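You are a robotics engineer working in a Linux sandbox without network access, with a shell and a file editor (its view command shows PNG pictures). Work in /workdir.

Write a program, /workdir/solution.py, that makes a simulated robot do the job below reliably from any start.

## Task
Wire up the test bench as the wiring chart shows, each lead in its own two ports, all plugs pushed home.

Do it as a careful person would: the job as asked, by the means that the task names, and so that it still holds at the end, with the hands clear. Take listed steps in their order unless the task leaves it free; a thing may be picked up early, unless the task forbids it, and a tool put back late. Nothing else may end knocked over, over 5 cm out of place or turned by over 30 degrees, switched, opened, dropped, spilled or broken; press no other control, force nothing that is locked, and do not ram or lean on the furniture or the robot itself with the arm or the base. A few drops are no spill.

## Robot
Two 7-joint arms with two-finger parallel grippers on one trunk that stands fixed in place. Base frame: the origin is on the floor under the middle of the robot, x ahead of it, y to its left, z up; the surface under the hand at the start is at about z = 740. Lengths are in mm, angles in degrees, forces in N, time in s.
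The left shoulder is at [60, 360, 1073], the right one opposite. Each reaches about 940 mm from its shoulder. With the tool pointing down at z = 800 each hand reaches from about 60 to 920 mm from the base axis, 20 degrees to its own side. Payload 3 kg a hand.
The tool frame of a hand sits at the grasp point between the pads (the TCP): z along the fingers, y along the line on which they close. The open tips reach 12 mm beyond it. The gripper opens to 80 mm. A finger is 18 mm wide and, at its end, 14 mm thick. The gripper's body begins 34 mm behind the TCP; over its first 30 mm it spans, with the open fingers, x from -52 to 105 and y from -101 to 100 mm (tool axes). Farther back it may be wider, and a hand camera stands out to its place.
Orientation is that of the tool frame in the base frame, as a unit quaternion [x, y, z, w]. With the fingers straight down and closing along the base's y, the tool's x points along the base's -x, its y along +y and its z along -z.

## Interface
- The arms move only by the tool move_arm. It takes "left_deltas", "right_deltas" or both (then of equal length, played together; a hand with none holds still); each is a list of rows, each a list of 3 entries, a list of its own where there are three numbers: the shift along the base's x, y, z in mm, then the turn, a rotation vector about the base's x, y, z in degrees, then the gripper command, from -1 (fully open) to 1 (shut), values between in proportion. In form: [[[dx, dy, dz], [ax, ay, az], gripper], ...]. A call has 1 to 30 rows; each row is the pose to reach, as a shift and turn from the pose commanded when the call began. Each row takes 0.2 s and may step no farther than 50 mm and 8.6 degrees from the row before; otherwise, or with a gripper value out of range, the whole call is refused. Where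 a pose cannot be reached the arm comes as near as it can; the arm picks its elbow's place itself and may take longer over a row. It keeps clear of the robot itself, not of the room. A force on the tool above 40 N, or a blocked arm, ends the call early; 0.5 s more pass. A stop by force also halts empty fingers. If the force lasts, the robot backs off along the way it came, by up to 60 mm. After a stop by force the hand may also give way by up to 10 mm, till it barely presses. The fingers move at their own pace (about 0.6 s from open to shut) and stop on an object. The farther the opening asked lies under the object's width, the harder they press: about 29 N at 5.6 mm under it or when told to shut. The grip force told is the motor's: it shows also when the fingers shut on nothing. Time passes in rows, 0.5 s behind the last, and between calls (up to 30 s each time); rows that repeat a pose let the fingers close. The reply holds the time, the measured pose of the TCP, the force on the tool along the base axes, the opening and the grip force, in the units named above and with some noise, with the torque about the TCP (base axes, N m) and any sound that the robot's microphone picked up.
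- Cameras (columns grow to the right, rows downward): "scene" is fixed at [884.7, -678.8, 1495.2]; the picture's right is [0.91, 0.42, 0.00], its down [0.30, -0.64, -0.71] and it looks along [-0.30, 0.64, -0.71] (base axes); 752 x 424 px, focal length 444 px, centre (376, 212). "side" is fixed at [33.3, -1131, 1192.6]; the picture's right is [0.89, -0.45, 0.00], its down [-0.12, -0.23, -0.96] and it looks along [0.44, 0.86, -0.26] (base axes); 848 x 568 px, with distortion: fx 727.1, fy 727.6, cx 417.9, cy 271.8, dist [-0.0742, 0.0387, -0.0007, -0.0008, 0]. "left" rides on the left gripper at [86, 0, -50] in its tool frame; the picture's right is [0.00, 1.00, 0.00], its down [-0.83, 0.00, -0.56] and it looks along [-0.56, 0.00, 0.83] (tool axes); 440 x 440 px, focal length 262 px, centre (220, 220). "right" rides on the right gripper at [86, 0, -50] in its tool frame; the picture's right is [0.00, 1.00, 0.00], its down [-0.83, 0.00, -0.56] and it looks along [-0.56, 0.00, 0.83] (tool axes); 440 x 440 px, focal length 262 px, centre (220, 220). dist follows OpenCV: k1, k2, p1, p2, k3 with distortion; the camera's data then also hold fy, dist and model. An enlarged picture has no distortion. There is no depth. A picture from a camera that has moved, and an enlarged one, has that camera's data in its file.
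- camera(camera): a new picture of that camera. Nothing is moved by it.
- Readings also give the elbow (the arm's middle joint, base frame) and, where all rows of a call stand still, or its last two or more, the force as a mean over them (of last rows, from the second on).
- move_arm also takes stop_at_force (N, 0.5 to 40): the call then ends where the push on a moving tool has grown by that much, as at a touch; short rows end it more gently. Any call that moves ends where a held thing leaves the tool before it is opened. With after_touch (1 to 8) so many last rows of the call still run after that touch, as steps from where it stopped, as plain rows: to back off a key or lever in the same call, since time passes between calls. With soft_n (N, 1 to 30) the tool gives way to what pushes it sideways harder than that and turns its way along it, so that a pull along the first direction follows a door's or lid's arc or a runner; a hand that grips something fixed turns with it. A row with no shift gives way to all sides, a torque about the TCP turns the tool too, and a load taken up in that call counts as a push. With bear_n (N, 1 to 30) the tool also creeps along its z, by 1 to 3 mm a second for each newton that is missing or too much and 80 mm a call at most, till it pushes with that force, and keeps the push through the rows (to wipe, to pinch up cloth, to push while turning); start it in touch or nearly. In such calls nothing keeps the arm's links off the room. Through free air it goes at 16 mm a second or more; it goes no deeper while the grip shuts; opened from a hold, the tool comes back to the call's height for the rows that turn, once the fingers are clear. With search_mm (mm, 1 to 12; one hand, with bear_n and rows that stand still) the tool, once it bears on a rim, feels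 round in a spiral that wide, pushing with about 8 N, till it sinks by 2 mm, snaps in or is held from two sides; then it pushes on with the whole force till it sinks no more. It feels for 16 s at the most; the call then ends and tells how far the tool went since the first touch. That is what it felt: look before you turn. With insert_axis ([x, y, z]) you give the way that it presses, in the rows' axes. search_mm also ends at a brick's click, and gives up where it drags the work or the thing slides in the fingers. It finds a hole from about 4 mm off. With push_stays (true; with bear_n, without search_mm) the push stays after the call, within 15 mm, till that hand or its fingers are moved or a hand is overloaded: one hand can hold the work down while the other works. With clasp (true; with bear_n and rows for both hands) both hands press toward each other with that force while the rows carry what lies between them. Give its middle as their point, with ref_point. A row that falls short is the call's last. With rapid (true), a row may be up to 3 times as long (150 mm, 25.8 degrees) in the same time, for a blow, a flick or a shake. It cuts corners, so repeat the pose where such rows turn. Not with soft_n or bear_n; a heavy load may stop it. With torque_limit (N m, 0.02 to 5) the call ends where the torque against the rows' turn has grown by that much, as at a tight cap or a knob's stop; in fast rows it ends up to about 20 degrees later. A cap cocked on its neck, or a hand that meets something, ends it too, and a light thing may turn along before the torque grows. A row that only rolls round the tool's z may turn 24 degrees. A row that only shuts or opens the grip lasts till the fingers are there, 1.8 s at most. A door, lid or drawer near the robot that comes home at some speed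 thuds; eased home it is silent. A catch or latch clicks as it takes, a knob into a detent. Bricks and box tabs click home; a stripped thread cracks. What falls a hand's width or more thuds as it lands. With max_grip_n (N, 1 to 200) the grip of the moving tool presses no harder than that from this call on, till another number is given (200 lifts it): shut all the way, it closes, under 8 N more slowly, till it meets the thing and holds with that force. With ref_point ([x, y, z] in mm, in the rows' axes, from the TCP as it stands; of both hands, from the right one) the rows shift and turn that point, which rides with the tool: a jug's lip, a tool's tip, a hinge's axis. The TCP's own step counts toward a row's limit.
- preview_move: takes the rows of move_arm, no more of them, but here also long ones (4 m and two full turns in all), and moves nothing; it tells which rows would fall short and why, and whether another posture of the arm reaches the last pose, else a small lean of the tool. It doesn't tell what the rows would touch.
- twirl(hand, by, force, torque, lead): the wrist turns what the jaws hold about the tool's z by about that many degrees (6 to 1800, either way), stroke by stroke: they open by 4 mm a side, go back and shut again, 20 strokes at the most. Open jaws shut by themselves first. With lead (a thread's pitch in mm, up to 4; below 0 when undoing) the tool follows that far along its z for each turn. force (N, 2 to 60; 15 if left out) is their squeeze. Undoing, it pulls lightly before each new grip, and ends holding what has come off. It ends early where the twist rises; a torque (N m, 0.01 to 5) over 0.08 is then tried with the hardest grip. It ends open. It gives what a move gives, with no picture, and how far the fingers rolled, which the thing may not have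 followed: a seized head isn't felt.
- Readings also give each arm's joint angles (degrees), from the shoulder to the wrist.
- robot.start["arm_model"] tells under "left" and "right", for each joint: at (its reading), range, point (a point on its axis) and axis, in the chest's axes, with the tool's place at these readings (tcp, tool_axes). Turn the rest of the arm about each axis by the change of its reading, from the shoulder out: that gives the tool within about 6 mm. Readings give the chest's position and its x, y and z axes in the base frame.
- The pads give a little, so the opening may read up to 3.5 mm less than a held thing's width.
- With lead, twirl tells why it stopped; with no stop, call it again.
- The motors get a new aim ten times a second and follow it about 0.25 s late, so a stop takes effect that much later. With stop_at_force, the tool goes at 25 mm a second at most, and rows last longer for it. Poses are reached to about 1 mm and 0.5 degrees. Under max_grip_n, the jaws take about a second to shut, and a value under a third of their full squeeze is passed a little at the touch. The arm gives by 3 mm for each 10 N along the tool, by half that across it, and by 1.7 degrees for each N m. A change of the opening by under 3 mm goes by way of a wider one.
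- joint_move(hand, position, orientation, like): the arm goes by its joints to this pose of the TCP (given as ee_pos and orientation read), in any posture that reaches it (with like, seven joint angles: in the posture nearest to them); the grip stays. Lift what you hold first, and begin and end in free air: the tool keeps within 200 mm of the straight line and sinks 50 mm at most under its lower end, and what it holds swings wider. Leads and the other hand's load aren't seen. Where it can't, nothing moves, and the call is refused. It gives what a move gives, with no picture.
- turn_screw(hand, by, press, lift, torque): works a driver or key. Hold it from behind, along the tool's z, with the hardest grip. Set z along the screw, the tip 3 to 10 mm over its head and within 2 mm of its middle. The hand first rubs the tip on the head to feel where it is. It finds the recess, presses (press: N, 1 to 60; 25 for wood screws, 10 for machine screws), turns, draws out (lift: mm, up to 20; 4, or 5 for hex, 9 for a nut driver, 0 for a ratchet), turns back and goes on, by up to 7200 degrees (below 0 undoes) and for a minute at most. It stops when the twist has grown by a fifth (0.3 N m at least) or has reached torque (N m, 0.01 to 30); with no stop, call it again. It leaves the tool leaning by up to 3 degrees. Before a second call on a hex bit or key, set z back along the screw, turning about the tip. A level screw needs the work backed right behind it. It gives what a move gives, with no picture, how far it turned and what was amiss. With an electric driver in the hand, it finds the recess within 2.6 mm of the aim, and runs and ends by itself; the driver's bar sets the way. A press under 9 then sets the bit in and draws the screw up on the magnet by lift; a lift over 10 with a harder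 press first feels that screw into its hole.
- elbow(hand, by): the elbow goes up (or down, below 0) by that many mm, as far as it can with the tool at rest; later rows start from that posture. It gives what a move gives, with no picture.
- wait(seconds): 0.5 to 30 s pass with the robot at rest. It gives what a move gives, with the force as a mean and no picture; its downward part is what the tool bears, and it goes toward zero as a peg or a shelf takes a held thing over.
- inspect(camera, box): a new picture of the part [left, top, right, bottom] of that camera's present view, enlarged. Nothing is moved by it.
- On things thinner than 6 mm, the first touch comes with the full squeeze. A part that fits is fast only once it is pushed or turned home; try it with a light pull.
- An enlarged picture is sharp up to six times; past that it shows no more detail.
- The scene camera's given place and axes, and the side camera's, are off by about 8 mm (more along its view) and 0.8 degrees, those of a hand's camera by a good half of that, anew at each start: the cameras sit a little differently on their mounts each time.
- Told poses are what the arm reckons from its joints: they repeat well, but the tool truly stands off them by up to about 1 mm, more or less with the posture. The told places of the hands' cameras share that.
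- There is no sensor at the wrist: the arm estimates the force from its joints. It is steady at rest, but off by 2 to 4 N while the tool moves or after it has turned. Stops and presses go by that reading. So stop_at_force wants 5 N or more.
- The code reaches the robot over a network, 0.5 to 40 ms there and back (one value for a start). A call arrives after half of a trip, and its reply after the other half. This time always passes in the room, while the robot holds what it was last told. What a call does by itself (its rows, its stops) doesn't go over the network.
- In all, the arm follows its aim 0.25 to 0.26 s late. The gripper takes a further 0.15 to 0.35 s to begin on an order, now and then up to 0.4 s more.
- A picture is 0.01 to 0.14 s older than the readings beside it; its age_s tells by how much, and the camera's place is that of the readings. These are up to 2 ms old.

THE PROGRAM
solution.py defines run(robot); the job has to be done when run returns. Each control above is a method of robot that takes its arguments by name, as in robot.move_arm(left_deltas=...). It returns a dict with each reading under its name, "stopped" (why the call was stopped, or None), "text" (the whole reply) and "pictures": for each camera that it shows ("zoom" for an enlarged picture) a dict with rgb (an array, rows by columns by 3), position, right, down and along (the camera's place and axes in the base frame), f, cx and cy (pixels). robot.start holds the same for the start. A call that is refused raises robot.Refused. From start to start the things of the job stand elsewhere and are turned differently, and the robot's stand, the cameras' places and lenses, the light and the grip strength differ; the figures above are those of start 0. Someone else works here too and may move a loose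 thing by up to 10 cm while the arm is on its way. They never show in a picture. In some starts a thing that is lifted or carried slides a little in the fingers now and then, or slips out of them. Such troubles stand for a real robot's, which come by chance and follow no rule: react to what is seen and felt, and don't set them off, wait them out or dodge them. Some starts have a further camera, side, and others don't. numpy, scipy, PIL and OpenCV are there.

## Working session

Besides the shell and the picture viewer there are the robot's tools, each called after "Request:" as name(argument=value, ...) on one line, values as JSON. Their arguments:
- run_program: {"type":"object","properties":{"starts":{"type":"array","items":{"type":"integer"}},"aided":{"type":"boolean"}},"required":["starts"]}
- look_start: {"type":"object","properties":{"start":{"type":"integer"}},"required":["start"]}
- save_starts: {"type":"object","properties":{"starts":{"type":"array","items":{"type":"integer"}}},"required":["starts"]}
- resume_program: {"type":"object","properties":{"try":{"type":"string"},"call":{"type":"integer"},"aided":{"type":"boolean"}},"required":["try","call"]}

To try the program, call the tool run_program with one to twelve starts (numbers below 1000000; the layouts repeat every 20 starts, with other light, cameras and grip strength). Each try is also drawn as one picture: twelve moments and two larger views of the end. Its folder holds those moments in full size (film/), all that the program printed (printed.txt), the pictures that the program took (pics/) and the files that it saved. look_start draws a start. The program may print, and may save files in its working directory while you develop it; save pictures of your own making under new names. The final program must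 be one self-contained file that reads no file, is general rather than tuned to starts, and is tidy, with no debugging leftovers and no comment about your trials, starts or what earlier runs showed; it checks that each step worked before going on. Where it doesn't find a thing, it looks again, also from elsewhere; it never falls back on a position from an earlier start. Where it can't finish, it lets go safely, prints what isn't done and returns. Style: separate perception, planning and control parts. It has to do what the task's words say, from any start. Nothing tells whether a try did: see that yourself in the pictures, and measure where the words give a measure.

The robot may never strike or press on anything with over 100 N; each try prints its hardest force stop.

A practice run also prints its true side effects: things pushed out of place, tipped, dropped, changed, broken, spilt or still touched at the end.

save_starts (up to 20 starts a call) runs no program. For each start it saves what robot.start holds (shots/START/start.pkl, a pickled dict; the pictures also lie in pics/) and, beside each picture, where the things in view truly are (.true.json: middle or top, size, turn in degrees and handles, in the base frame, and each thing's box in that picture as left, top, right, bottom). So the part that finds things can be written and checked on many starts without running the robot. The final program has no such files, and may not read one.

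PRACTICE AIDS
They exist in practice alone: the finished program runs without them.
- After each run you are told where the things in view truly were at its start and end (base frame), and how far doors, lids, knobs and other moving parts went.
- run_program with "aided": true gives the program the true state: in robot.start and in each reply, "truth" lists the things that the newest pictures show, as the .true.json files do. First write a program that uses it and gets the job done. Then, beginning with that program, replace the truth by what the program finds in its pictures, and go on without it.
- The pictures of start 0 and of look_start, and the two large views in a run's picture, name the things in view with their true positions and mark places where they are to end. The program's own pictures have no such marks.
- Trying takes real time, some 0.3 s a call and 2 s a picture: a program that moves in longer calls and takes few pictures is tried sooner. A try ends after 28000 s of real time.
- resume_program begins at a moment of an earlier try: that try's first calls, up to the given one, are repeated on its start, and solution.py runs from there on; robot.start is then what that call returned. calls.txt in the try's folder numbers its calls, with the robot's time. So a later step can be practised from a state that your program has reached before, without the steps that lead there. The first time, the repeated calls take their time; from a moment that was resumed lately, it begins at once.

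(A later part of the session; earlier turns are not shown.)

Request:
run_program(starts=[136,125,120,122,128,131,132,133,135,137,123,127])

```text
start 136: the program ran to its end; ended at 917 s after 512 calls; force stops 1, the hardest at 40 N; side effects: none; picture: runs/021_start136/film.png
truly, at the start (base frame, mm): black lead middle [500.0, 257.0, 743.0]; black plug middle [623.0, 257.0, 745.0], turned -103.0 degrees; black plug middle [609.0, 207.0, 745.0], turned -102.0 degrees; red lead middle [499.0, 186.0, 743.0]; red plug middle [611.0, 140.0, 745.0], turned -124.0 degrees; red plug middle [582.0, 96.0, 745.0], turned -124.0 degrees; blue lead middle [489.0, -3.0, 744.0]; blue plug middle [610.0, 22.0, 745.0], turned -90.0 degrees; blue plug middle [605.0, -31.0, 745.0], turned -88.0 degrees; yellow lead middle [543.0, -81.0, 743.0]; yellow plug middle [664.0, -85.0, 745.0], turned -104.0 degrees; yellow plug middle [652.0, -135.0, 745.0], turned -104.0 degrees; white lead middle [446.0, -273.0, 743.0]; white plug middle [549.0, -216.0, 744.0], turned -79.0 degrees; white plug middle [565.0, -268.0, 743.0], turned -72.0 degrees; green lead middle [441.0, -288.0, 743.0]
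truly, at the end (base frame, mm): black lead middle [505.0, 157.0, 747.0]; black plug middle [619.0, 218.0, 746.0], turned -59.0 degrees; black plug middle [618.0, 137.0, 746.0], turned -72.0 degrees; red lead middle [540.0, 139.0, 751.0]; red plug middle [510.0, 114.0, 746.0], turned -95.0 degrees; red plug middle [707.0, 100.0, 770.0], turned -90.0 degrees; blue lead middle [669.0, -79.0, 767.0]; blue plug middle [707.0, 40.0, 770.0], turned -90.0 degrees; blue plug middle [729.0, -84.0, 783.0], turned 94.0 degrees; yellow lead middle [663.0, -113.0, 771.0]; yellow plug middle [707.0, 2.0, 770.0], turned -90.0 degrees; yellow plug middle [730.0, -116.0, 783.0], turned 84.0 degrees; white lead middle [595.0, -283.0, 753.0]; white plug middle [705.0, -202.0, 770.0], turned -90.0 degrees; white plug middle [707.0, -369.0, 769.0], turned -90.0 degrees; green lead middle [597.0, -336.0, 754.0]
on.py", line 1874, in _plain
    if hasattr(o, '__dict__'): return dict(_cls=type(o).__name__, **_plain(o.__dict__))
                                                                    ~~~~~~^^^^^^^^^^^^
  File "solution.py", line 1873, in _plain
    if isinstance(o, dict): return {k: _plain(v) for k, v in o.items()}
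                                       ~~~~~~^^^
  File "solution.py", line 1874, in _plain
    if hasattr(o, '__dict__'): return dict(_cls=type(o).__name__, **_plain(o.__dict__))
                                                                    ~~~~~~^^^^^^^^^^^^
  File "solution.py", line 1873, in _plain
    if isinstance(o, dict): return {k: _plain(v) for k, v in o.items()}
                                       ~~~~~~^^^
  File "solution.py", line 1874, in _plain
    if hasattr(o, '__dict__'): return dict(_cls=type(o).__name__, **_plain(o.__dict__))
                                                                    ~~~~~~^^^^^^^^^^^^
  File "solution.py", line 1873, in _plain
    if isinstance(o, dict): return {k: _plain(v) for k, v in o.items()}
                                       ~~~~~~^^^
  File "solution.py", line 1874, in _plain
    if hasattr(o, '__dict__'): return dict(_cls=type(o).__name__, **_plain(o.__dict__))
                                                                    ~~~~~~^^^^^^^^^^^^
  File "solution.py", line 1873, in _plain
    if isinstance(o, dict): return {k: _plain(v) for k, v in o.items()}
                                       ~~~~~~^^^
  File "solution.py", line 1872, in _plain
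    if isinstance(o, (list, tuple)): return type(o)(_plain(x) for x in o)
                                            ~~~~~~~^^^^^^^^^^^^^^^^^^^^^^
  File "solution.py", line 1872, in <genexpr>
    if isinstance(o, (list, tuple)): return type(o)(_plain(x) for x in o)
                                                    ~~~~~~^^^
  File "solution.py", line 1872, in _plain
    if isinstance(o, (list, tuple)): return type(o)(_plain(x) for x in o)
                                            ~~~~~~~^^^^^^^^^^^^^^^^^^^^^^
  File "solution.py", line 1872, in <genexpr>
    if isinstance(o, (list, tuple)): return type(o)(_plain(x) for x in o)
                                                    ~~~~~~^^^
  File "solution.py", line 1872, in _plain
    if isinstance(o, (list, tuple)): return type(o)(_plain(x) for x in o)
                                                   ^^^^^^^^^^^^^^^^^^^^^^
RecursionError: maximum recursion depth exceeded

start 125: the program ran to its end; ended at 622 s after 342 calls; force stops 0; side effects: none; picture: runs/021_start125/film.png
truly, at the start (base frame, mm): black lead middle [469.0, 226.0, 744.0]; black plug middle [566.0, 294.0, 745.0], turned -70.0 degrees; black plug middle [592.0, 247.0, 746.0], turned -69.0 degrees; red lead middle [502.0, 211.0, 744.0]; red plug middle [629.0, 191.0, 745.0], turned -108.0 degrees; red plug middle [600.0, 155.0, 745.0], turned -107.0 degrees; blue lead middle [522.0, 107.0, 743.0]; blue plug middle [643.0, 95.0, 745.0], turned -109.0 degrees; blue plug middle [626.0, 46.0, 745.0], turned -111.0 degrees; yellow lead middle [500.0, -95.0, 744.0]; yellow plug middle [604.0, -29.0, 745.0], turned -69.0 degrees; yellow plug middle [619.0, -81.0, 745.0], turned -68.0 degrees; white lead middle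 [556.0, -145.0, 742.0]; white plug middle [671.0, -118.0, 744.0], turned -89.0 degrees; white plug middle [672.0, -170.0, 743.0], turned -89.0 degrees; green lead middle [525.0, -334.0, 742.0]
truly, at the end (base frame, mm): black lead middle [592.0, 247.0, 754.0]; black plug middle [707.0, 320.0, 770.0], turned -90.0 degrees; black plug middle [708.0, 188.0, 770.0], turned -90.0 degrees; red lead middle [596.0, 237.0, 754.0]; red plug middle [708.0, 280.0, 770.0], turned -90.0 degrees; red plug middle [708.0, 150.0, 770.0], turned -90.0 degrees; blue lead middle [656.0, -23.0, 772.0]; blue plug middle [707.0, 90.0, 770.0], turned -90.0 degrees; blue plug middle [729.0, -34.0, 783.0], turned 87.0 degrees; yellow lead middle [664.0, -63.0, 771.0]; yellow plug middle [707.0, 52.0, 770.0], turned -90.0 degrees; yellow plug middle [729.0, -66.0, 783.0], turned 88.0 degrees; white lead middle [595.0, -239.0, 755.0]; white plug middle [706.0, -152.0, 770.0], turned -90.0 degrees; white plug middle [707.0, -319.0, 769.0], turned -90.0 degrees; green lead middle [598.0, -288.0, 754.0]
RESULT filled 14 attempts 18 real1038

start 120: the program ran to its end; ended at 607 s after 335 calls; force stops 0; side effects: none; picture: runs/021_start120/film.png
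truly, at the start (base frame, mm): black lead middle [535.0, 288.0, 743.0]; black plug middle [640.0, 349.0, 745.0], turned -72.0 degrees; black plug middle [656.0, 299.0, 745.0], turned -72.0 degrees; red lead middle [540.0, 157.0, 743.0]; red plug middle [660.0, 175.0, 745.0], turned -93.0 degrees; red plug middle [657.0, 124.0, 745.0], turned -93.0 degrees; blue lead middle [492.0, 3.0, 743.0]; blue plug middle [594.0, 55.0, 745.0], turned -69.0 degrees; blue plug middle [618.0, 10.0, 745.0], turned -81.0 degrees; yellow lead middle [513.0, -115.0, 744.0]; yellow plug middle [622.0, -60.0, 745.0], turned -65.0 degrees; yellow plug middle [632.0, -107.0, 745.0], turned -81.0 degrees; white lead middle [540.0, -204.0, 743.0]; white plug middle [645.0, -172.0, 744.0], turned -95.0 degrees; white plug middle [665.0, -228.0, 743.0], turned -87.0 degrees; green lead middle [496.0, -209.0, 742.0]
truly, at the end (base frame, mm): black lead middle [591.0, 250.0, 755.0]; black plug middle [708.0, 320.0, 770.0], turned -90.0 degrees; black plug middle [707.0, 188.0, 770.0], turned -90.0 degrees; red lead middle [593.0, 209.0, 751.0]; red plug middle [708.0, 280.0, 770.0], turned -90.0 degrees; red plug middle [707.0, 150.0, 770.0], turned -90.0 degrees; blue lead middle [656.0, -23.0, 772.0]; blue plug middle [707.0, 90.0, 770.0], turned -90.0 degrees; blue plug middle [729.0, -34.0, 783.0], turned 83.0 degrees; yellow lead middle [665.0, -63.0, 772.0]; yellow plug middle [707.0, 52.0, 770.0], turned -90.0 degrees; yellow plug middle [729.0, -66.0, 783.0], turned 96.0 degrees; white lead middle [595.0, -233.0, 754.0]; white plug middle [705.0, -152.0, 770.0], turned -90.0 degrees; white plug middle [707.0, -319.0, 769.0], turned -90.0 degrees; green lead middle [598.0, -294.0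, 755.0]
RESULT filled 14 attempts 18 real1023

start 122: the program ran to its end; ended at 671 s after 363 calls; force stops 0; side effects: none; picture: runs/021_start122/film.png
truly, at the start (base frame, mm): black lead middle [401.0, 240.0, 743.0]; black plug middle [504.0, 302.0, 745.0], turned -71.0 degrees; black plug middle [521.0, 253.0, 745.0], turned -71.0 degrees; red lead middle [464.0, 111.0, 743.0]; red plug middle [574.0, 162.0, 745.0], turned -77.0 degrees; red plug middle [586.0, 112.0, 745.0], turned -77.0 degrees; blue lead middle [445.0, 19.0, 743.0]; blue plug middle [554.0, 70.0, 745.0], turned -77.0 degrees; blue plug middle [565.0, 20.0, 745.0], turned -78.0 degrees; yellow lead middle [360.0, -96.0, 744.0]; yellow plug middle [472.0, -49.0, 745.0], turned -78.0 degrees; yellow plug middle [481.0, -99.0, 745.0], turned -80.0 degrees; white lead middle [452.0, -60.0, 743.0]; white plug middle [567.0, -34.0, 744.0], turned -89.0 degrees; white plug middle [568.0, -86.0, 743.0], turned -91.0 degrees; green lead middle [444.0, -338.0, 742.0]
truly, at the end (base frame, mm): black lead middle [492.0, 260.0, 754.0]; black plug middle [608.0, 320.0, 770.0], turned -90.0 degrees; black plug middle [608.0, 188.0, 770.0], turned -90.0 degrees; red lead middle [491.0, 218.0, 755.0]; red plug middle [608.0, 280.0, 770.0], turned -90.0 degrees; red plug middle [607.0, 150.0, 770.0], turned -90.0 degrees; blue lead middle [569.0, -29.0, 768.0]; blue plug middle [607.0, 90.0, 770.0], turned -90.0 degrees; blue plug middle [629.0, -34.0, 783.0], turned 90.0 degrees; yellow lead middle [562.0, -62.0, 771.0]; yellow plug middle [607.0, 52.0, 770.0], turned -90.0 degrees; yellow plug middle [629.0, -66.0, 784.0], turned 92.0 degrees; white lead middle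 [498.0, -221.0, 753.0]; white plug middle [605.0, -152.0, 770.0], turned -90.0 degrees; white plug middle [607.0, -319.0, 769.0], turned -91.0 degrees; green lead middle [498.0, -289.0, 753.0]
RESULT filled 14 attempts 20 real1154

start 128: the program ran to its end; ended at 628 s after 346 calls; force stops 0; side effects: none; picture: runs/021_start128/film.png
truly, at the start (base frame, mm): black lead middle [470.0, 449.0, 744.0]; black plug middle [602.0, 456.0, 745.0], turned -94.0 degrees; black plug middle [572.0, 403.0, 745.0], turned -99.0 degrees; red lead middle [478.0, 363.0, 743.0]; red plug middle [599.0, 365.0, 745.0], turned -101.0 degrees; red plug middle [589.0, 315.0, 745.0], turned -103.0 degrees; blue lead middle [524.0, 137.0, 743.0]; blue plug middle [629.0, 197.0, 745.0], turned -73.0 degrees; blue plug middle [645.0, 148.0, 745.0], turned -73.0 degrees; yellow lead middle [488.0, 56.0, 743.0]; yellow plug middle [575.0, 133.0, 745.0], turned -53.0 degrees; yellow plug middle [606.0, 92.0, 745.0], turned -53.0 degrees; white lead middle [388.0, -50.0, 742.0]; white plug middle [499.0, -11.0, 744.0], turned -84.0 degrees; white plug middle [506.0, -63.0, 743.0], turned -84.0 degrees; green lead middle [541.0, -225.0, 743.0]
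truly, at the end (base frame, mm): black lead middle [541.0, 406.0, 754.0]; black plug middle [658.0, 470.0, 770.0], turned -90.0 degrees; black plug middle [657.0, 338.0, 770.0], turned -90.0 degrees; red lead middle [542.0, 358.0, 754.0]; red plug middle [658.0, 430.0, 770.0], turned -90.0 degrees; red plug middle [658.0, 300.0, 770.0], turned -90.0 degrees; blue lead middle [613.0, 123.0, 776.0]; blue plug middle [658.0, 240.0, 770.0], turned -90.0 degrees; blue plug middle [680.0, 116.0, 783.0], turned 80.0 degrees; yellow lead middle [593.0, 106.0, 771.0]; yellow plug middle [658.0, 202.0, 770.0], turned -90.0 degrees; yellow plug middle [679.0, 84.0, 783.0], turned 85.0 degrees; white lead middle [545.0, -80.0, 754.0]; white plug middle [656.0, -2.0, 770.0], turned -90.0 degrees; white plug middle [657.0, -169.0, 769.0], turned -90.0 degrees; green lead middle [548.0, -142.0, 755.0]
RESULT filled 14 attempts 18 real1042

start 131: the program ran to its end; ended at 628 s after 347 calls; force stops 0; side effects: none; picture: runs/021_start131/film.png
truly, at the start (base frame, mm): black lead middle [531.0, 250.0, 744.0]; black plug middle [638.0, 305.0, 745.0], turned -78.0 degrees; black plug middle [652.0, 256.0, 745.0], turned -78.0 degrees; red lead middle [546.0, 223.0, 743.0]; red plug middle [669.0, 201.0, 745.0], turned -112.0 degrees; red plug middle [642.0, 155.0, 745.0], turned -106.0 degrees; blue lead middle [572.0, 34.0, 743.0]; blue plug middle [687.0, 69.0, 745.0], turned -87.0 degrees; blue plug middle [692.0, 17.0, 745.0], turned -86.0 degrees; yellow lead middle [488.0, 21.0, 744.0]; yellow plug middle [601.0, -18.0, 746.0], turned -120.0 degrees; yellow plug middle [577.0, -62.0, 745.0], turned -122.0 degrees; white lead middle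 [570.0, -122.0, 744.0]; white plug middle [688.0, -95.0, 744.0], turned -99.0 degrees; white plug middle [681.0, -146.0, 743.0], turned -99.0 degrees; green lead middle [571.0, -193.0, 742.0]
truly, at the end (base frame, mm): black lead middle [592.0, 258.0, 754.0]; black plug middle [707.0, 320.0, 770.0], turned -90.0 degrees; black plug middle [707.0, 188.0, 770.0], turned -90.0 degrees; red lead middle [591.0, 218.0, 755.0]; red plug middle [707.0, 280.0, 770.0], turned -90.0 degrees; red plug middle [707.0, 150.0, 770.0], turned -90.0 degrees; blue lead middle [668.0, -28.0, 767.0]; blue plug middle [707.0, 90.0, 770.0], turned -90.0 degrees; blue plug middle [729.0, -34.0, 783.0], turned 93.0 degrees; yellow lead middle [664.0, -62.0, 771.0]; yellow plug middle [707.0, 52.0, 770.0], turned -90.0 degrees; yellow plug middle [729.0, -66.0, 783.0], turned 87.0 degrees; white lead middle [596.0, -248.0, 756.0]; white plug middle [705.0, -152.0, 770.0], turned -90.0 degrees; white plug middle [707.0, -319.0, 769.0], turned -90.0 degrees; green lead middle [598.0, -289.0, 754.0]
RESULT filled 14 attempts 19 real1077

start 132: the program ran to its end; ended at 616 s after 322 calls; force stops 0; side effects: none; picture: runs/021_start132/film.png
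truly, at the start (base frame, mm): black lead middle [398.0, 400.0, 743.0]; black plug middle [511.0, 445.0, 745.0], turned -81.0 degrees; black plug middle [519.0, 394.0, 745.0], turned -81.0 degrees; red lead middle [473.0, 316.0, 743.0]; red plug middle [592.0, 340.0, 745.0], turned -91.0 degrees; red plug middle [591.0, 288.0, 745.0], turned -91.0 degrees; blue lead middle [393.0, 152.0, 743.0]; blue plug middle [510.0, 184.0, 745.0], turned -87.0 degrees; blue plug middle [513.0, 133.0, 745.0], turned -87.0 degrees; yellow lead middle [460.0, 98.0, 743.0]; yellow plug middle [580.0, 134.0, 745.0], turned -112.0 degrees; yellow plug middle [561.0, 86.0, 745.0], turned -112.0 degrees; white lead middle [394.0, -137.0, 742.0]; white plug middle [490.0, -68.0, 744.0], turned -67.0 degrees; white plug middle [510.0, -115.0, 743.0], turned -68.0 degrees; green lead middle [387.0, -185.0, 744.0]
truly, at the end (base frame, mm): black lead middle [491.0, 351.0, 755.0]; black plug middle [608.0, 420.0, 770.0], turned -90.0 degrees; black plug middle [607.0, 288.0, 770.0], turned -90.0 degrees; red lead middle [491.0, 311.0, 754.0]; red plug middle [608.0, 380.0, 770.0], turned -90.0 degrees; red plug middle [607.0, 250.0, 770.0], turned -90.0 degrees; blue lead middle [567.0, 70.0, 773.0]; blue plug middle [607.0, 190.0, 770.0], turned -90.0 degrees; blue plug middle [629.0, 66.0, 783.0], turned 87.0 degrees; yellow lead middle [621.0, 34.0, 772.0]; yellow plug middle [607.0, 152.0, 770.0], turned -90.0 degrees; yellow plug middle [629.0, 34.0, 783.0], turned 94.0 degrees; white lead middle [495.0, -139.0, 754.0]; white plug middle [606.0, -52.0, 770.0], turned -90.0 degrees; white plug middle [607.0, -219.0, 769.0], turned -90.0 degrees; green lead middle [498.0, -192.0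, 753.0]
RESULT filled 14 attempts 16 real991

start 133: the program ran to its end; ended at 624 s after 339 calls; force stops 0; side effects: none; picture: runs/021_start133/film.png
truly, at the start (base frame, mm): black lead middle [354.0, 289.0, 743.0]; black plug middle [470.0, 326.0, 745.0], turned -81.0 degrees; black plug middle [473.0, 283.0, 745.0], turned -82.0 degrees; red lead middle [444.0, 313.0, 743.0]; red plug middle [565.0, 301.0, 745.0], turned -109.0 degrees; red plug middle [548.0, 251.0, 745.0], turned -108.0 degrees; blue lead middle [400.0, 158.0, 744.0]; blue plug middle [509.0, 211.0, 745.0], turned -77.0 degrees; blue plug middle [521.0, 160.0, 745.0], turned -76.0 degrees; yellow lead middle [455.0, 106.0, 743.0]; yellow plug middle [576.0, 110.0, 745.0], turned -100.0 degrees; yellow plug middle [567.0, 59.0, 745.0], turned -100.0 degrees; white lead middle [450.0, -235.0, 742.0]; white plug middle [529.0, -148.0, 744.0], turned -55.0 degrees; white plug middle [559.0, -190.0, 743.0], turned -55.0 degrees; green lead middle [372.0, -330.0, 743.0]
truly, at the end (base frame, mm): black lead middle [508.0, 310.0, 758.0]; black plug middle [607.0, 238.0, 770.0], turned -90.0 degrees; black plug middle [608.0, 370.0, 770.0], turned -90.0 degrees; red lead middle [492.0, 260.0, 754.0]; red plug middle [608.0, 330.0, 770.0], turned -90.0 degrees; red plug middle [607.0, 200.0, 770.0], turned -90.0 degrees; blue lead middle [561.0, 25.0, 771.0]; blue plug middle [607.0, 140.0, 770.0], turned -90.0 degrees; blue plug middle [629.0, 16.0, 783.0], turned 87.0 degrees; yellow lead middle [549.0, -2.0, 770.0]; yellow plug middle [608.0, 102.0, 770.0], turned -90.0 degrees; yellow plug middle [629.0, -16.0, 783.0], turned 89.0 degrees; white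 lead middle [495.0, -182.0, 754.0]; white plug middle [605.0, -102.0, 770.0], turned -90.0 degrees; white plug middle [607.0, -270.0, 769.0], turned -90.0 degrees; green lead middle [498.0, -237.0, 755.0]
RESULT filled 14 attempts 18 real1003

start 135: the program ran to its end; ended at 611 s after 332 calls; force stops 0; side effects: none; picture: runs/021_start135/film.png
truly, at the start (base frame, mm): black lead middle [491.0, 264.0, 743.0]; black plug middle [609.0, 294.0, 745.0], turned -88.0 degrees; black plug middle [610.0, 242.0, 745.0], turned -88.0 degrees; red lead middle [549.0, 130.0, 744.0]; red plug middle [654.0, 198.0, 745.0], turned -68.0 degrees; red plug middle [665.0, 147.0, 745.0], turned -68.0 degrees; blue lead middle [544.0, 41.0, 744.0]; blue plug middle [642.0, 98.0, 745.0], turned -72.0 degrees; blue plug middle [672.0, 53.0, 745.0], turned -74.0 degrees; yellow lead middle [554.0, 16.0, 746.0]; yellow plug middle [670.0, -38.0, 745.0], turned -126.0 degrees; yellow plug middle [628.0, -71.0, 745.0], turned -118.0 degrees; white lead middle [516.0, -97.0, 742.0]; white plug middle [626.0, -140.0, 744.0], turned -124.0 degrees; white plug middle [597.0, -183.0, 743.0], turned -124.0 degrees; green lead middle [571.0, -338.0, 742.0]
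truly, at the end (base frame, mm): black lead middle [592.0, 260.0, 753.0]; black plug middle [707.0, 320.0, 770.0], turned -90.0 degrees; black plug middle [708.0, 188.0, 770.0], turned -90.0 degrees; red lead middle [608.0, 174.0, 756.0]; red plug middle [708.0, 280.0, 770.0], turned -90.0 degrees; red plug middle [707.0, 150.0, 770.0], turned -90.0 degrees; blue lead middle [638.0, 10.0, 786.0]; blue plug middle [708.0, 90.0, 770.0], turned -90.0 degrees; blue plug middle [729.0, -34.0, 783.0], turned 91.0 degrees; yellow lead middle [665.0, -63.0, 771.0]; yellow plug middle [708.0, 52.0, 770.0], turned -90.0 degrees; yellow plug middle [730.0, -66.0, 783.0], turned 92.0 degrees; white lead middle [595.0, -236.0, 755.0]; white plug middle [706.0, -152.0, 770.0], turned -90.0 degrees; white plug middle [707.0, -320.0, 769.0], turned -90.0 degrees; green lead middle [598.0, -294.0, 755.0]
RESULT filled 14 attempts 17 real1032

start 137: the program ran to its end; ended at 603 s after 322 calls; force stops 0; side effects: none; picture: runs/021_start137/film.png
truly, at the start (base frame, mm): black lead middle [459.0, 294.0, 743.0]; black plug middle [556.0, 361.0, 745.0], turned -70.0 degrees; black plug middle [582.0, 314.0, 745.0], turned -69.0 degrees; red lead middle [448.0, 253.0, 744.0]; red plug middle [569.0, 260.0, 745.0], turned -95.0 degrees; red plug middle [561.0, 210.0, 745.0], turned -98.0 degrees; blue lead middle [459.0, 60.0, 744.0]; blue plug middle [547.0, 144.0, 745.0], turned -59.0 degrees; blue plug middle [573.0, 99.0, 745.0], turned -58.0 degrees; yellow lead middle [527.0, 59.0, 747.0]; yellow plug middle [642.0, 99.0, 745.0], turned -84.0 degrees; yellow plug middle [647.0, 47.0, 745.0], turned -84.0 degrees; white lead middle [491.0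, 5.0, 742.0]; white plug middle [610.0, 1.0, 744.0], turned -105.0 degrees; white plug middle [596.0, -49.0, 743.0], turned -103.0 degrees; green lead middle [479.0, -251.0, 743.0]
truly, at the end (base frame, mm): black lead middle [541.0, 300.0, 755.0]; black plug middle [658.0, 370.0, 770.0], turned -90.0 degrees; black plug middle [658.0, 238.0, 770.0], turned -90.0 degrees; red lead middle [541.0, 260.0, 754.0]; red plug middle [658.0, 330.0, 770.0], turned -90.0 degrees; red plug middle [658.0, 200.0, 770.0], turned -90.0 degrees; blue lead middle [604.0, 27.0, 772.0]; blue plug middle [658.0, 140.0, 770.0], turned -90.0 degrees; blue plug middle [679.0, 16.0, 783.0], turned 85.0 degrees; yellow lead middle [609.0, -13.0, 774.0]; yellow plug middle [657.0, 102.0, 770.0], turned -90.0 degrees; yellow plug middle [679.0, -16.0, 783.0], turned 83.0 degrees; white lead middle [545.0, -189.0, 755.0]; white plug middle [655.0, -102.0, 770.0], turned -90.0 degrees; white plug middle [657.0, -269.0, 769.0], turned -90.0 degrees; green lead middle [549.0, -249.0, 754.0]
RESULT filled 14 attempts 17 real1021

start 123: the program ran to its end; ended at 977 s after 521 calls; force stops 1, the hardest at 50 N; side effects: none; picture: runs/021_start123/film.png
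truly, at the start (base frame, mm): black lead middle [502.0, 455.0, 743.0]; black plug middle [614.0, 502.0, 745.0], turned -79.0 degrees; black plug middle [623.0, 451.0, 745.0], turned -79.0 degrees; red lead middle [568.0, 302.0, 743.0]; red plug middle [685.0, 336.0, 745.0], turned -86.0 degrees; red plug middle [688.0, 284.0, 745.0], turned -86.0 degrees; blue lead middle [523.0, 174.0, 743.0]; blue plug middle [638.0, 207.0, 745.0], turned -87.0 degrees; blue plug middle [644.0, 156.0, 746.0], turned -90.0 degrees; yellow lead middle [534.0, 144.0, 743.0]; yellow plug middle [659.0, 114.0, 745.0], turned -110.0 degrees; yellow plug middle [622.0, 71.0, 745.0], turned -117.0 degrees; white lead middle [520.0, -15.0, 742.0]; white plug middle [637.0, 1.0, 744.0], turned -95.0 degrees; white plug middle [633.0, -51.0, 743.0], turned -95.0 degrees; green lead middle [459.0, -186.0, 743.0]
truly, at the end (base frame, mm): black lead middle [592.0, 410.0, 754.0]; black plug middle [707.0, 470.0, 770.0], turned -90.0 degrees; black plug middle [707.0, 338.0, 770.0], turned -90.0 degrees; red lead middle [591.0, 369.0, 755.0]; red plug middle [708.0, 430.0, 770.0], turned -90.0 degrees; red plug middle [708.0, 300.0, 770.0], turned -90.0 degrees; blue lead middle [695.0, 136.0, 789.0]; blue plug middle [707.0, 240.0, 770.0], turned -90.0 degrees; blue plug middle [729.0, 116.0, 783.0], turned -172.0 degrees; yellow lead middle [693.0, 84.0, 782.0]; yellow plug middle [707.0, 202.0, 770.0], turned -90.0 degrees; yellow plug middle [729.0, 84.0, 783.0], turned 83.0 degrees; white lead middle [595.0, -85.0, 754.0]; white plug middle [705.0, -2.0, 770.0], turned -90.0 degrees; white plug middle [707.0, -169.0, 769.0], turned -90.0 degrees; green lead middle [599.0, -146.0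, 753.0]
RESULT filled 14 attempts 28 real1919

start 127: the program ran to its end; ended at 1014 s after 555 calls; force stops 0; side effects: none; picture: runs/021_start127/film.png
truly, at the start (base frame, mm): black lead middle [590.0, 327.0, 743.0]; black plug middle [689.0, 367.0, 745.0], turned -59.0 degrees; black plug middle [715.0, 323.0, 745.0], turned -59.0 degrees; red lead middle [540.0, 253.0, 743.0]; red plug middle [661.0, 269.0, 745.0], turned -95.0 degrees; red plug middle [656.0, 217.0, 745.0], turned -95.0 degrees; blue lead middle [548.0, 126.0, 743.0]; blue plug middle [663.0, 165.0, 745.0], turned -84.0 degrees; blue plug middle [669.0, 113.0, 745.0], turned -84.0 degrees; yellow lead middle [498.0, 59.0, 744.0]; yellow plug middle [620.0, 52.0, 745.0], turned -105.0 degrees; yellow plug middle [605.0, 3.0, 745.0], turned -106.0 degrees; white lead middle [603.0, -31.0, 742.0]; white plug middle [681.0, 60.0, 744.0], turned -94.0 degrees; white plug middle [680.0, 8.0, 743.0], turned -94.0 degrees; green lead middle [581.0, -197.0, 742.0]
truly, at the end (base frame, mm): black lead middle [599.0, 384.0, 755.0]; black plug middle [708.0, 420.0, 770.0], turned -90.0 degrees; black plug middle [708.0, 288.0, 770.0], turned -90.0 degrees; red lead middle [591.0, 319.0, 755.0]; red plug middle [708.0, 380.0, 770.0], turned -90.0 degrees; red plug middle [707.0, 250.0, 770.0], turned -90.0 degrees; blue lead middle [658.0, 83.0, 766.0]; blue plug middle [708.0, 190.0, 770.0], turned -90.0 degrees; blue plug middle [729.0, 66.0, 783.0], turned 88.0 degrees; yellow lead middle [680.0, 55.0, 784.0]; yellow plug middle [707.0, 152.0, 770.0], turned -90.0 degrees; yellow plug middle [729.0, 34.0, 783.0], turned 61.0 degrees; white lead middle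 [605.0, -163.0, 758.0]; white plug middle [706.0, -52.0, 770.0], turned -90.0 degrees; white plug middle [707.0, -219.0, 769.0], turned -90.0 degrees; green lead middle [598.0, -191.0, 753.0]
RESULT filled 14 attempts 34 real1769
```

```bash
cd /workdir && ls && wc -l parts/*.py debug.py && cat debug.py && cat lg.py && cat mkres.py && cat build.sh
```

```text
__pycache__
ba0.py
build.sh
cal0.pkl
calF.pkl
curves.pkl
data.py
debug.py
dev.py
drag.pkl
drag2.pkl
e1.py
ed.py
g1.py
g2.py
g3.py
g4.py
g5.py
g6.py
gauge.pkl
helpers.py
kin.py
lg.py
lg.sh
mkres.py
mont.py
mounts.pkl
o1.txt
parts
parts_v1
parts_v2
parts_v3
parts_v4
parts_v5
parts_v6
pics
plane.pkl
rows.pkl
runs
shots
showlog.py
solution.py
start0
sv.py
t1.py
t10.py
t11.py
t12.py
t13.py
t14.py
t15.py
t16.py
t17.py
t18.py
t19.py
t2.py
t20.py
t21.py
t22.py
t23.py
t24.py
t25.py
t26.py
t27.py
t28.py
t29.py
t3.py
t30.py
t31.py
t32.py
t33.py
t34.py
t35.py
t36.py
t37.py
t38.py
t39.py
t4.py
t40.py
t41.py
t42.py
t5.py
t6.py
t7.py
t8.py
t9.py
t_cal.py
truth.pkl
v
  110 parts/a_base.py
   81 parts/b_calib.py
  167 parts/c_bench.py
  294 parts/d_plugs.py
   52 parts/e_chart.py
  599 parts/f_plan.py
  151 parts/g_control.py
  361 parts/h_job.py
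   74 debug.py
 1889 total


# ==== development hooks ====
import pickle as _pk, time as _tm, traceback as _tb
np.set_printoptions(suppress=True, precision=1, linewidth=200)
_S = dict(n=0, t=0, truth=None, views=[], t0=_tm.time())
_log = open('log.txt', 'w')
def _p(*a):
    print(f"[{_S['n']} t{_S['t']:.0f}]", *a, flush=True, file=_log)
    if a[0].startswith('RESULT'): print(*a)
class _Spy:
    def __init__(s, r): s.r = r; s.start = r.start; s.Refused = r.Refused
    def __getattr__(s, k):
        def f(**kw):
            _S['n'] += 1
            if _tm.time() - _S['t0'] > 2600: _p('RESULT timeout'); raise TimeoutError
            try: o = getattr(s.r, k)(**kw)
            except s.r.Refused as e: _p('REFUSED', k, e); raise
            _S['t'] = o.get('time_s', _S['t']); _S['truth'] = o.get('truth') or _S['truth']; _S['joints'] = o.get('left_joint angles', _S.get('joints'))
            ex = [l[:150] for l in (o.get('text') or '').split('\n') if l and not l.startswith(('left_', 'right_', 'chest', 'time_s', 'left joints', 'right joints', 'stops so far')) and 'every row is in' not in l]
            if k in ('camera', 'inspect'): ex = [l for l in ex if 'heard' in l]
            if ex: _p('  ~', k, ' | '.join(ex).replace('the commanded pose is now the measured one', '').replace('stopped in row 3 ', '').replace('it sank and bears again, or is held from two sides', 'sank').replace('tool went since the first touch', 'went'))
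            return o
        return f
def _wrap(cls, name, show):
    old = getattr(cls, name)
    def f(s, *a, **k):
        r = old(s, *a, **k); m = show(s, r, *a)
        if m: _p(name, m)
        return r
    setattr(cls, name, f)
def _pl(p): return p and f"{p.colour}/{p.kind[-1]} {p.centre[:2]} {p.yaw:.0f} s{p.score:.2f}"
def _tr(colour, at):
    T = [t for t in _S['truth'] or [] if t['name'] == colour + ' plug']
    if not T: return ''
    t = min(T, key=lambda t: np.linalg.norm(at - t['centre'])); return f"true {t['centre']} yaw{wrap(t['yaw']+90):.0f} tilt{t['tilt']}"
def _view(s, v, pic):
    _S['views'].append((_S['n'], s.side, v, _S['truth']))
_wrap(Hand, 'view_of', _view)
_wrap(Hand, 'calibrate', lambda s, r: f"{s.side} {r} {s.mount}")
_wrap(Job, 'locate_device', lambda s, r, d, row: f"{d.name} {r.origin[:2]}")
_wrap(Job, 'read_wiring', lambda s, r, row: f"{row.origin} {row.yaw} {r[1]}")
_wrap(Job, 'close_look', lambda s, r, p: f"{r and _pl(r[0])} {_tr(p.colour, p.centre)}")
_wrap(Job, 'close_on', lambda s, r, p, g, *a: f"{r} {g.kind} {g.posture} tilt{g.tilt} lead{g.lead} floor{g.floor:.1f} gap{g.gap} skew{g.skew:.0f} at {p[0][:2]} shut{_S.get('shut')}")
_wrap(Hand, 'grip', lambda s, r, o, *a: _S.update(shut=s.width if o == 0 else _S.get('shut')))
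_wrap(Job, 'press_home', lambda s, r, p, g: f"{p.name} {r} off {(s.hand.tcp-g.port_pose(p)[0])@p.axes} w{s.hand.width}")
_wrap(Job, 'lay_down', lambda s, r, *a: f"{s.hand.tcp}")
_wrap(Job, 'measure', lambda s, r, ps: f"{[(p.name, o if o is None else round(float(o), 1)) for p, o in zip(ps, r)]}")
_wrap(Job, 'unroll', lambda s, r, *a: f"{_S.get('joints')}")
_wrap(Job, 'search', lambda s, r, *a: f"{len(s.bench.loose)} {' '.join(p.colour[:3]+p.kind[-1]+'%d'%(p.score*100) for p in s.bench.loose)}")
_do = Job.work_on
def _do2(s, plug, port, coming=None):
    _p('STEP', port.name, port.posture, _pl(plug), 'try', port.attempts, 'awk' * port.awkward + 'PRE' * bool(coming), 'j', s.hand.joints.round(), 'loose', len(s.bench.loose), '/', len(s.bench.open_ports()), f"real{_tm.time()-_S['t0']:.0f} cpu{_tm.process_time():.0f}")
    _S.setdefault('benches', []).append((_S['n'], _pk.dumps(_plain(s.bench)))); return _do(s, plug, port, coming)
Job.work_on = _do2
def _plain(o):
    if isinstance(o, (list, tuple)): return type(o)(_plain(x) for x in o)
    if isinstance(o, dict): return {k: _plain(v) for k, v in o.items()}
    if hasattr(o, '__dict__'): return dict(_cls=type(o).__name__, **_plain(o.__dict__))
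    return o
_fin = Job.finish
def _fin2(s):
    if s.bench is not None:
        _S.setdefault('benches', []).append((_S['n'], _pk.dumps(_plain(s.bench))))
        _p('RESULT filled', sum(p.filled for p in s.bench.ports), 'attempts', sum(p.attempts for p in s.bench.ports), f"real{_tm.time()-_S['t0']:.0f}")
    _fin(s)
Job.finish = _fin2
_run = run
def run(robot):
    try: _run(_Spy(robot))
    except TimeoutError: pass
    except Exception: _tb.print_exc(file=__import__('sys').stdout)
    _pk.dump((_plain(_S['views']), _S.get('benches')), open('dbg.pkl', 'wb'))
_wrap(Hand, 'send', lambda s, r, *a: _S.get('verbose') and f"{s.tcp} w{s.width} {s.stopped}")
import re,sys
# one line per step
run=sys.argv[1];lo=int(sys.argv[2]) if len(sys.argv)>2 else 0;hi=int(sys.argv[3]) if len(sys.argv)>3 else 9999
out=[];cur=None
for l in open(f'/workdir/runs/{run}/log.txt'):
    m=re.match(r'\[(\d+) t(\d+)\]\s+(.*)',l)
    if not m: continue
    n=int(m[1]);t=re.sub(r'\s+',' ',m[3]).replace('[ ','[').replace(' ]',']');t=re.sub(r'(\d)\.\d*(?=[ \]])',r'\1',t) if not t.startswith(('close_on','press_home','measure','STEP','close_look')) else t
    def xy(s): return ','.join(str(round(float(v))) for v in s.split())
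    if t.startswith('STEP'):
        k=re.match(r'STEP (.*) (plain|leaning) (\w+)/(\w) \[(.*?)\] (-?\d+) s([\d.]+) try (\d+) (awk)?(PRE)?',t)
        cur=[n,f"{n} {k[1].split()[-1]} {k[3][:3]}{k[4]} {xy(k[5])} #{k[8]}{' awk' if k[9] else ''}{' PRE' if k[10] else ''}"];out.append(cur);continue
    if cur is None: continue
    if t.startswith('close_look'):
        k=re.match(r'close_look (\w+)/(\w) \[(.*?)\] (-?\d+) s([\d.]+)',t);z=re.search(r'true \[(.*?)\] yaw(-?\d+) tilt(\d+)',t)
        cur[1]+=f" |"+(f"{k[4]}° s{k[5][1:]}" if k else 'NONE')+(f" z{z[1].split(',')[2].strip()[:3]}" if z and z[1].split(',')[2].strip()[:3]>'747' else '')
    elif t.startswith('close_on'):
        k=re.match(r'close_on (\w+) (\S+) (\w+) tilt(\d+) lead([\d.]+) floor(-?[\d.]+) gap([\d.]+) skew(-?\d+) at \[(.*?)\] shut(\S+)',t)
        cur[1]+=f" |{'OK' if k[1]=='True' else 'no'} {'cable@'+xy(k[9]) if k[2]=='cable' else k[3][0]+k[4]+' l'+k[5]} f{k[6]} w{k[10]}"
    elif t.startswith('press_home'):
        k=re.match(r'press_home .* (True|False) off (\[.*\]) w(\S+)',t);cur[1]+=' |IN' if k[1]=='True' else f' |FAIL {k[2]} w{k[3]}'
    elif t.startswith('lay_down'): cur[1]+=' |laid '+xy(t[10:-1]).rsplit(',',1)[0]
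    elif t.startswith('measure'):
        bad=[f'{a}:{b}' for a,b in re.findall(r"\('(.*?)', (\S+?)\)",t) if b=='None' or float(b)>2];cur[1]+=f' |m{n}'+(' '+' '.join(bad) if bad else '')
    elif t.startswith('~'):
        if 'snap' in t: continue
        if 'heard' in t: cur[1]+=f" |{n} "+re.search(r'heard: [^|]*',t)[0].upper()
        elif 'out of reach' in t: cur[1]+=f' |{n} short'+('' if 'stretched' in t else ' '+t[t.find('(row'):][8:40])
        elif 'went' in t: cur[1]+=f" |{n} went"+re.search(r'\[.*?\]',t)[0]
        elif 'preview' in t: cur[1]+=' |unreachable'
        elif 'passed its limit' in t: cur[1]+=f' |{n} FORCE'+re.search(r'at (\d+)',t)[1]
        elif 'force on the tool changed' in t: cur[1]+=' |touch'
        else: cur[1]+=f' |{n} '+t[11:70]
    elif t.startswith(('RESULT','search','REFUSED')): cur[1]+=f' |{n} '+t[:60]
good=0
for n,t in out:
    if not lo<=n<=hi: continue
    if re.fullmatch(r'[^|]*#\d+ \|[^|]*\|OK [^|]*\|IN',re.sub(r' \|\d+ short(?= \||$)','',t)) and len(sys.argv)<5: print(t.split()[0]+':'+t.split()[1],end=' ');good=1
    else: print(('\n' if good else '')+t);good=0
print()
# dev build that goes on from a logged step: python3 mkres.py RUN n steps [python to run on job]
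exec(open('/workdir/dev.py').read())
import base64,zlib,os
r,n,steps=sys.argv[1],int(sys.argv[2]),int(sys.argv[3]);extra=sys.argv[4] if len(sys.argv)>4 else 'pass'
V,B=dbg(r);raw=dict(pickle.load(open(f'runs/{r}/dbg.pkl','rb'))[1])[n]
M={}
for k,(v,sd,t) in V.items():
    if k>20: M[sd]=np.r_[v.tool.T@(v.eye-v.tcp)-CAMERA_AT,Rotation.from_matrix((v.tool@CAMERA_AXES).T@v.axes).as_rotvec(degrees=True)].tolist()
side=V[max(k for k in V if k<=n)][1]
os.system('./build.sh')
open('solution.py','a').write(f'''
import base64 as _b64, zlib as _z
def _obj(o):
    if isinstance(o,(list,tuple)): return type(o)(_obj(x) for x in o)
    if isinstance(o,dict):
        if '_cls' in o:
            c=globals()[o['_cls']];r=c.__new__(c);r.__dict__.update({{k:_obj(v) for k,v in o.items() if k!='_cls'}});return r
        return {{k:_obj(v) for k,v in o.items()}}
    return o
def _restore(job):
    b=job.bench=_obj(_pk.loads(_z.decompress(_b64.b64decode({base64.b64encode(zlib.compress(raw))!r}))))
    for p in b.ports:
        p.device=next(d for d in DEVICES if d.name==p.device.name)
        p.waits_for=p.waits_for and next(q for q in b.ports if q.name==p.waits_for.name)
    for sd,m in {M!r}.items():
        h=job.hands[sd];h.mount=np.array(m);h.posture='leaning' if h.axes[0,0]>0 and h.axes[2,0]>0.3 else 'plain'
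    job.hand=job.hands[{side!r}]
    {extra}
Job.survey=_restore;Job.MAX_STEPS={steps};Job.finish=lambda s:_p('RESULT filled',sum(p.filled for p in s.bench.ports))
_srch=Job.search
Job.search=lambda s,side,again=0:again and _srch(s,side,again)
''')
#!/bin/sh
cd /workdir; cat parts/*.py > solution.py; [ "$1" = final ] || cat debug.py >> solution.py; python3 -m py_compile solution.py && wc -l solution.py
```

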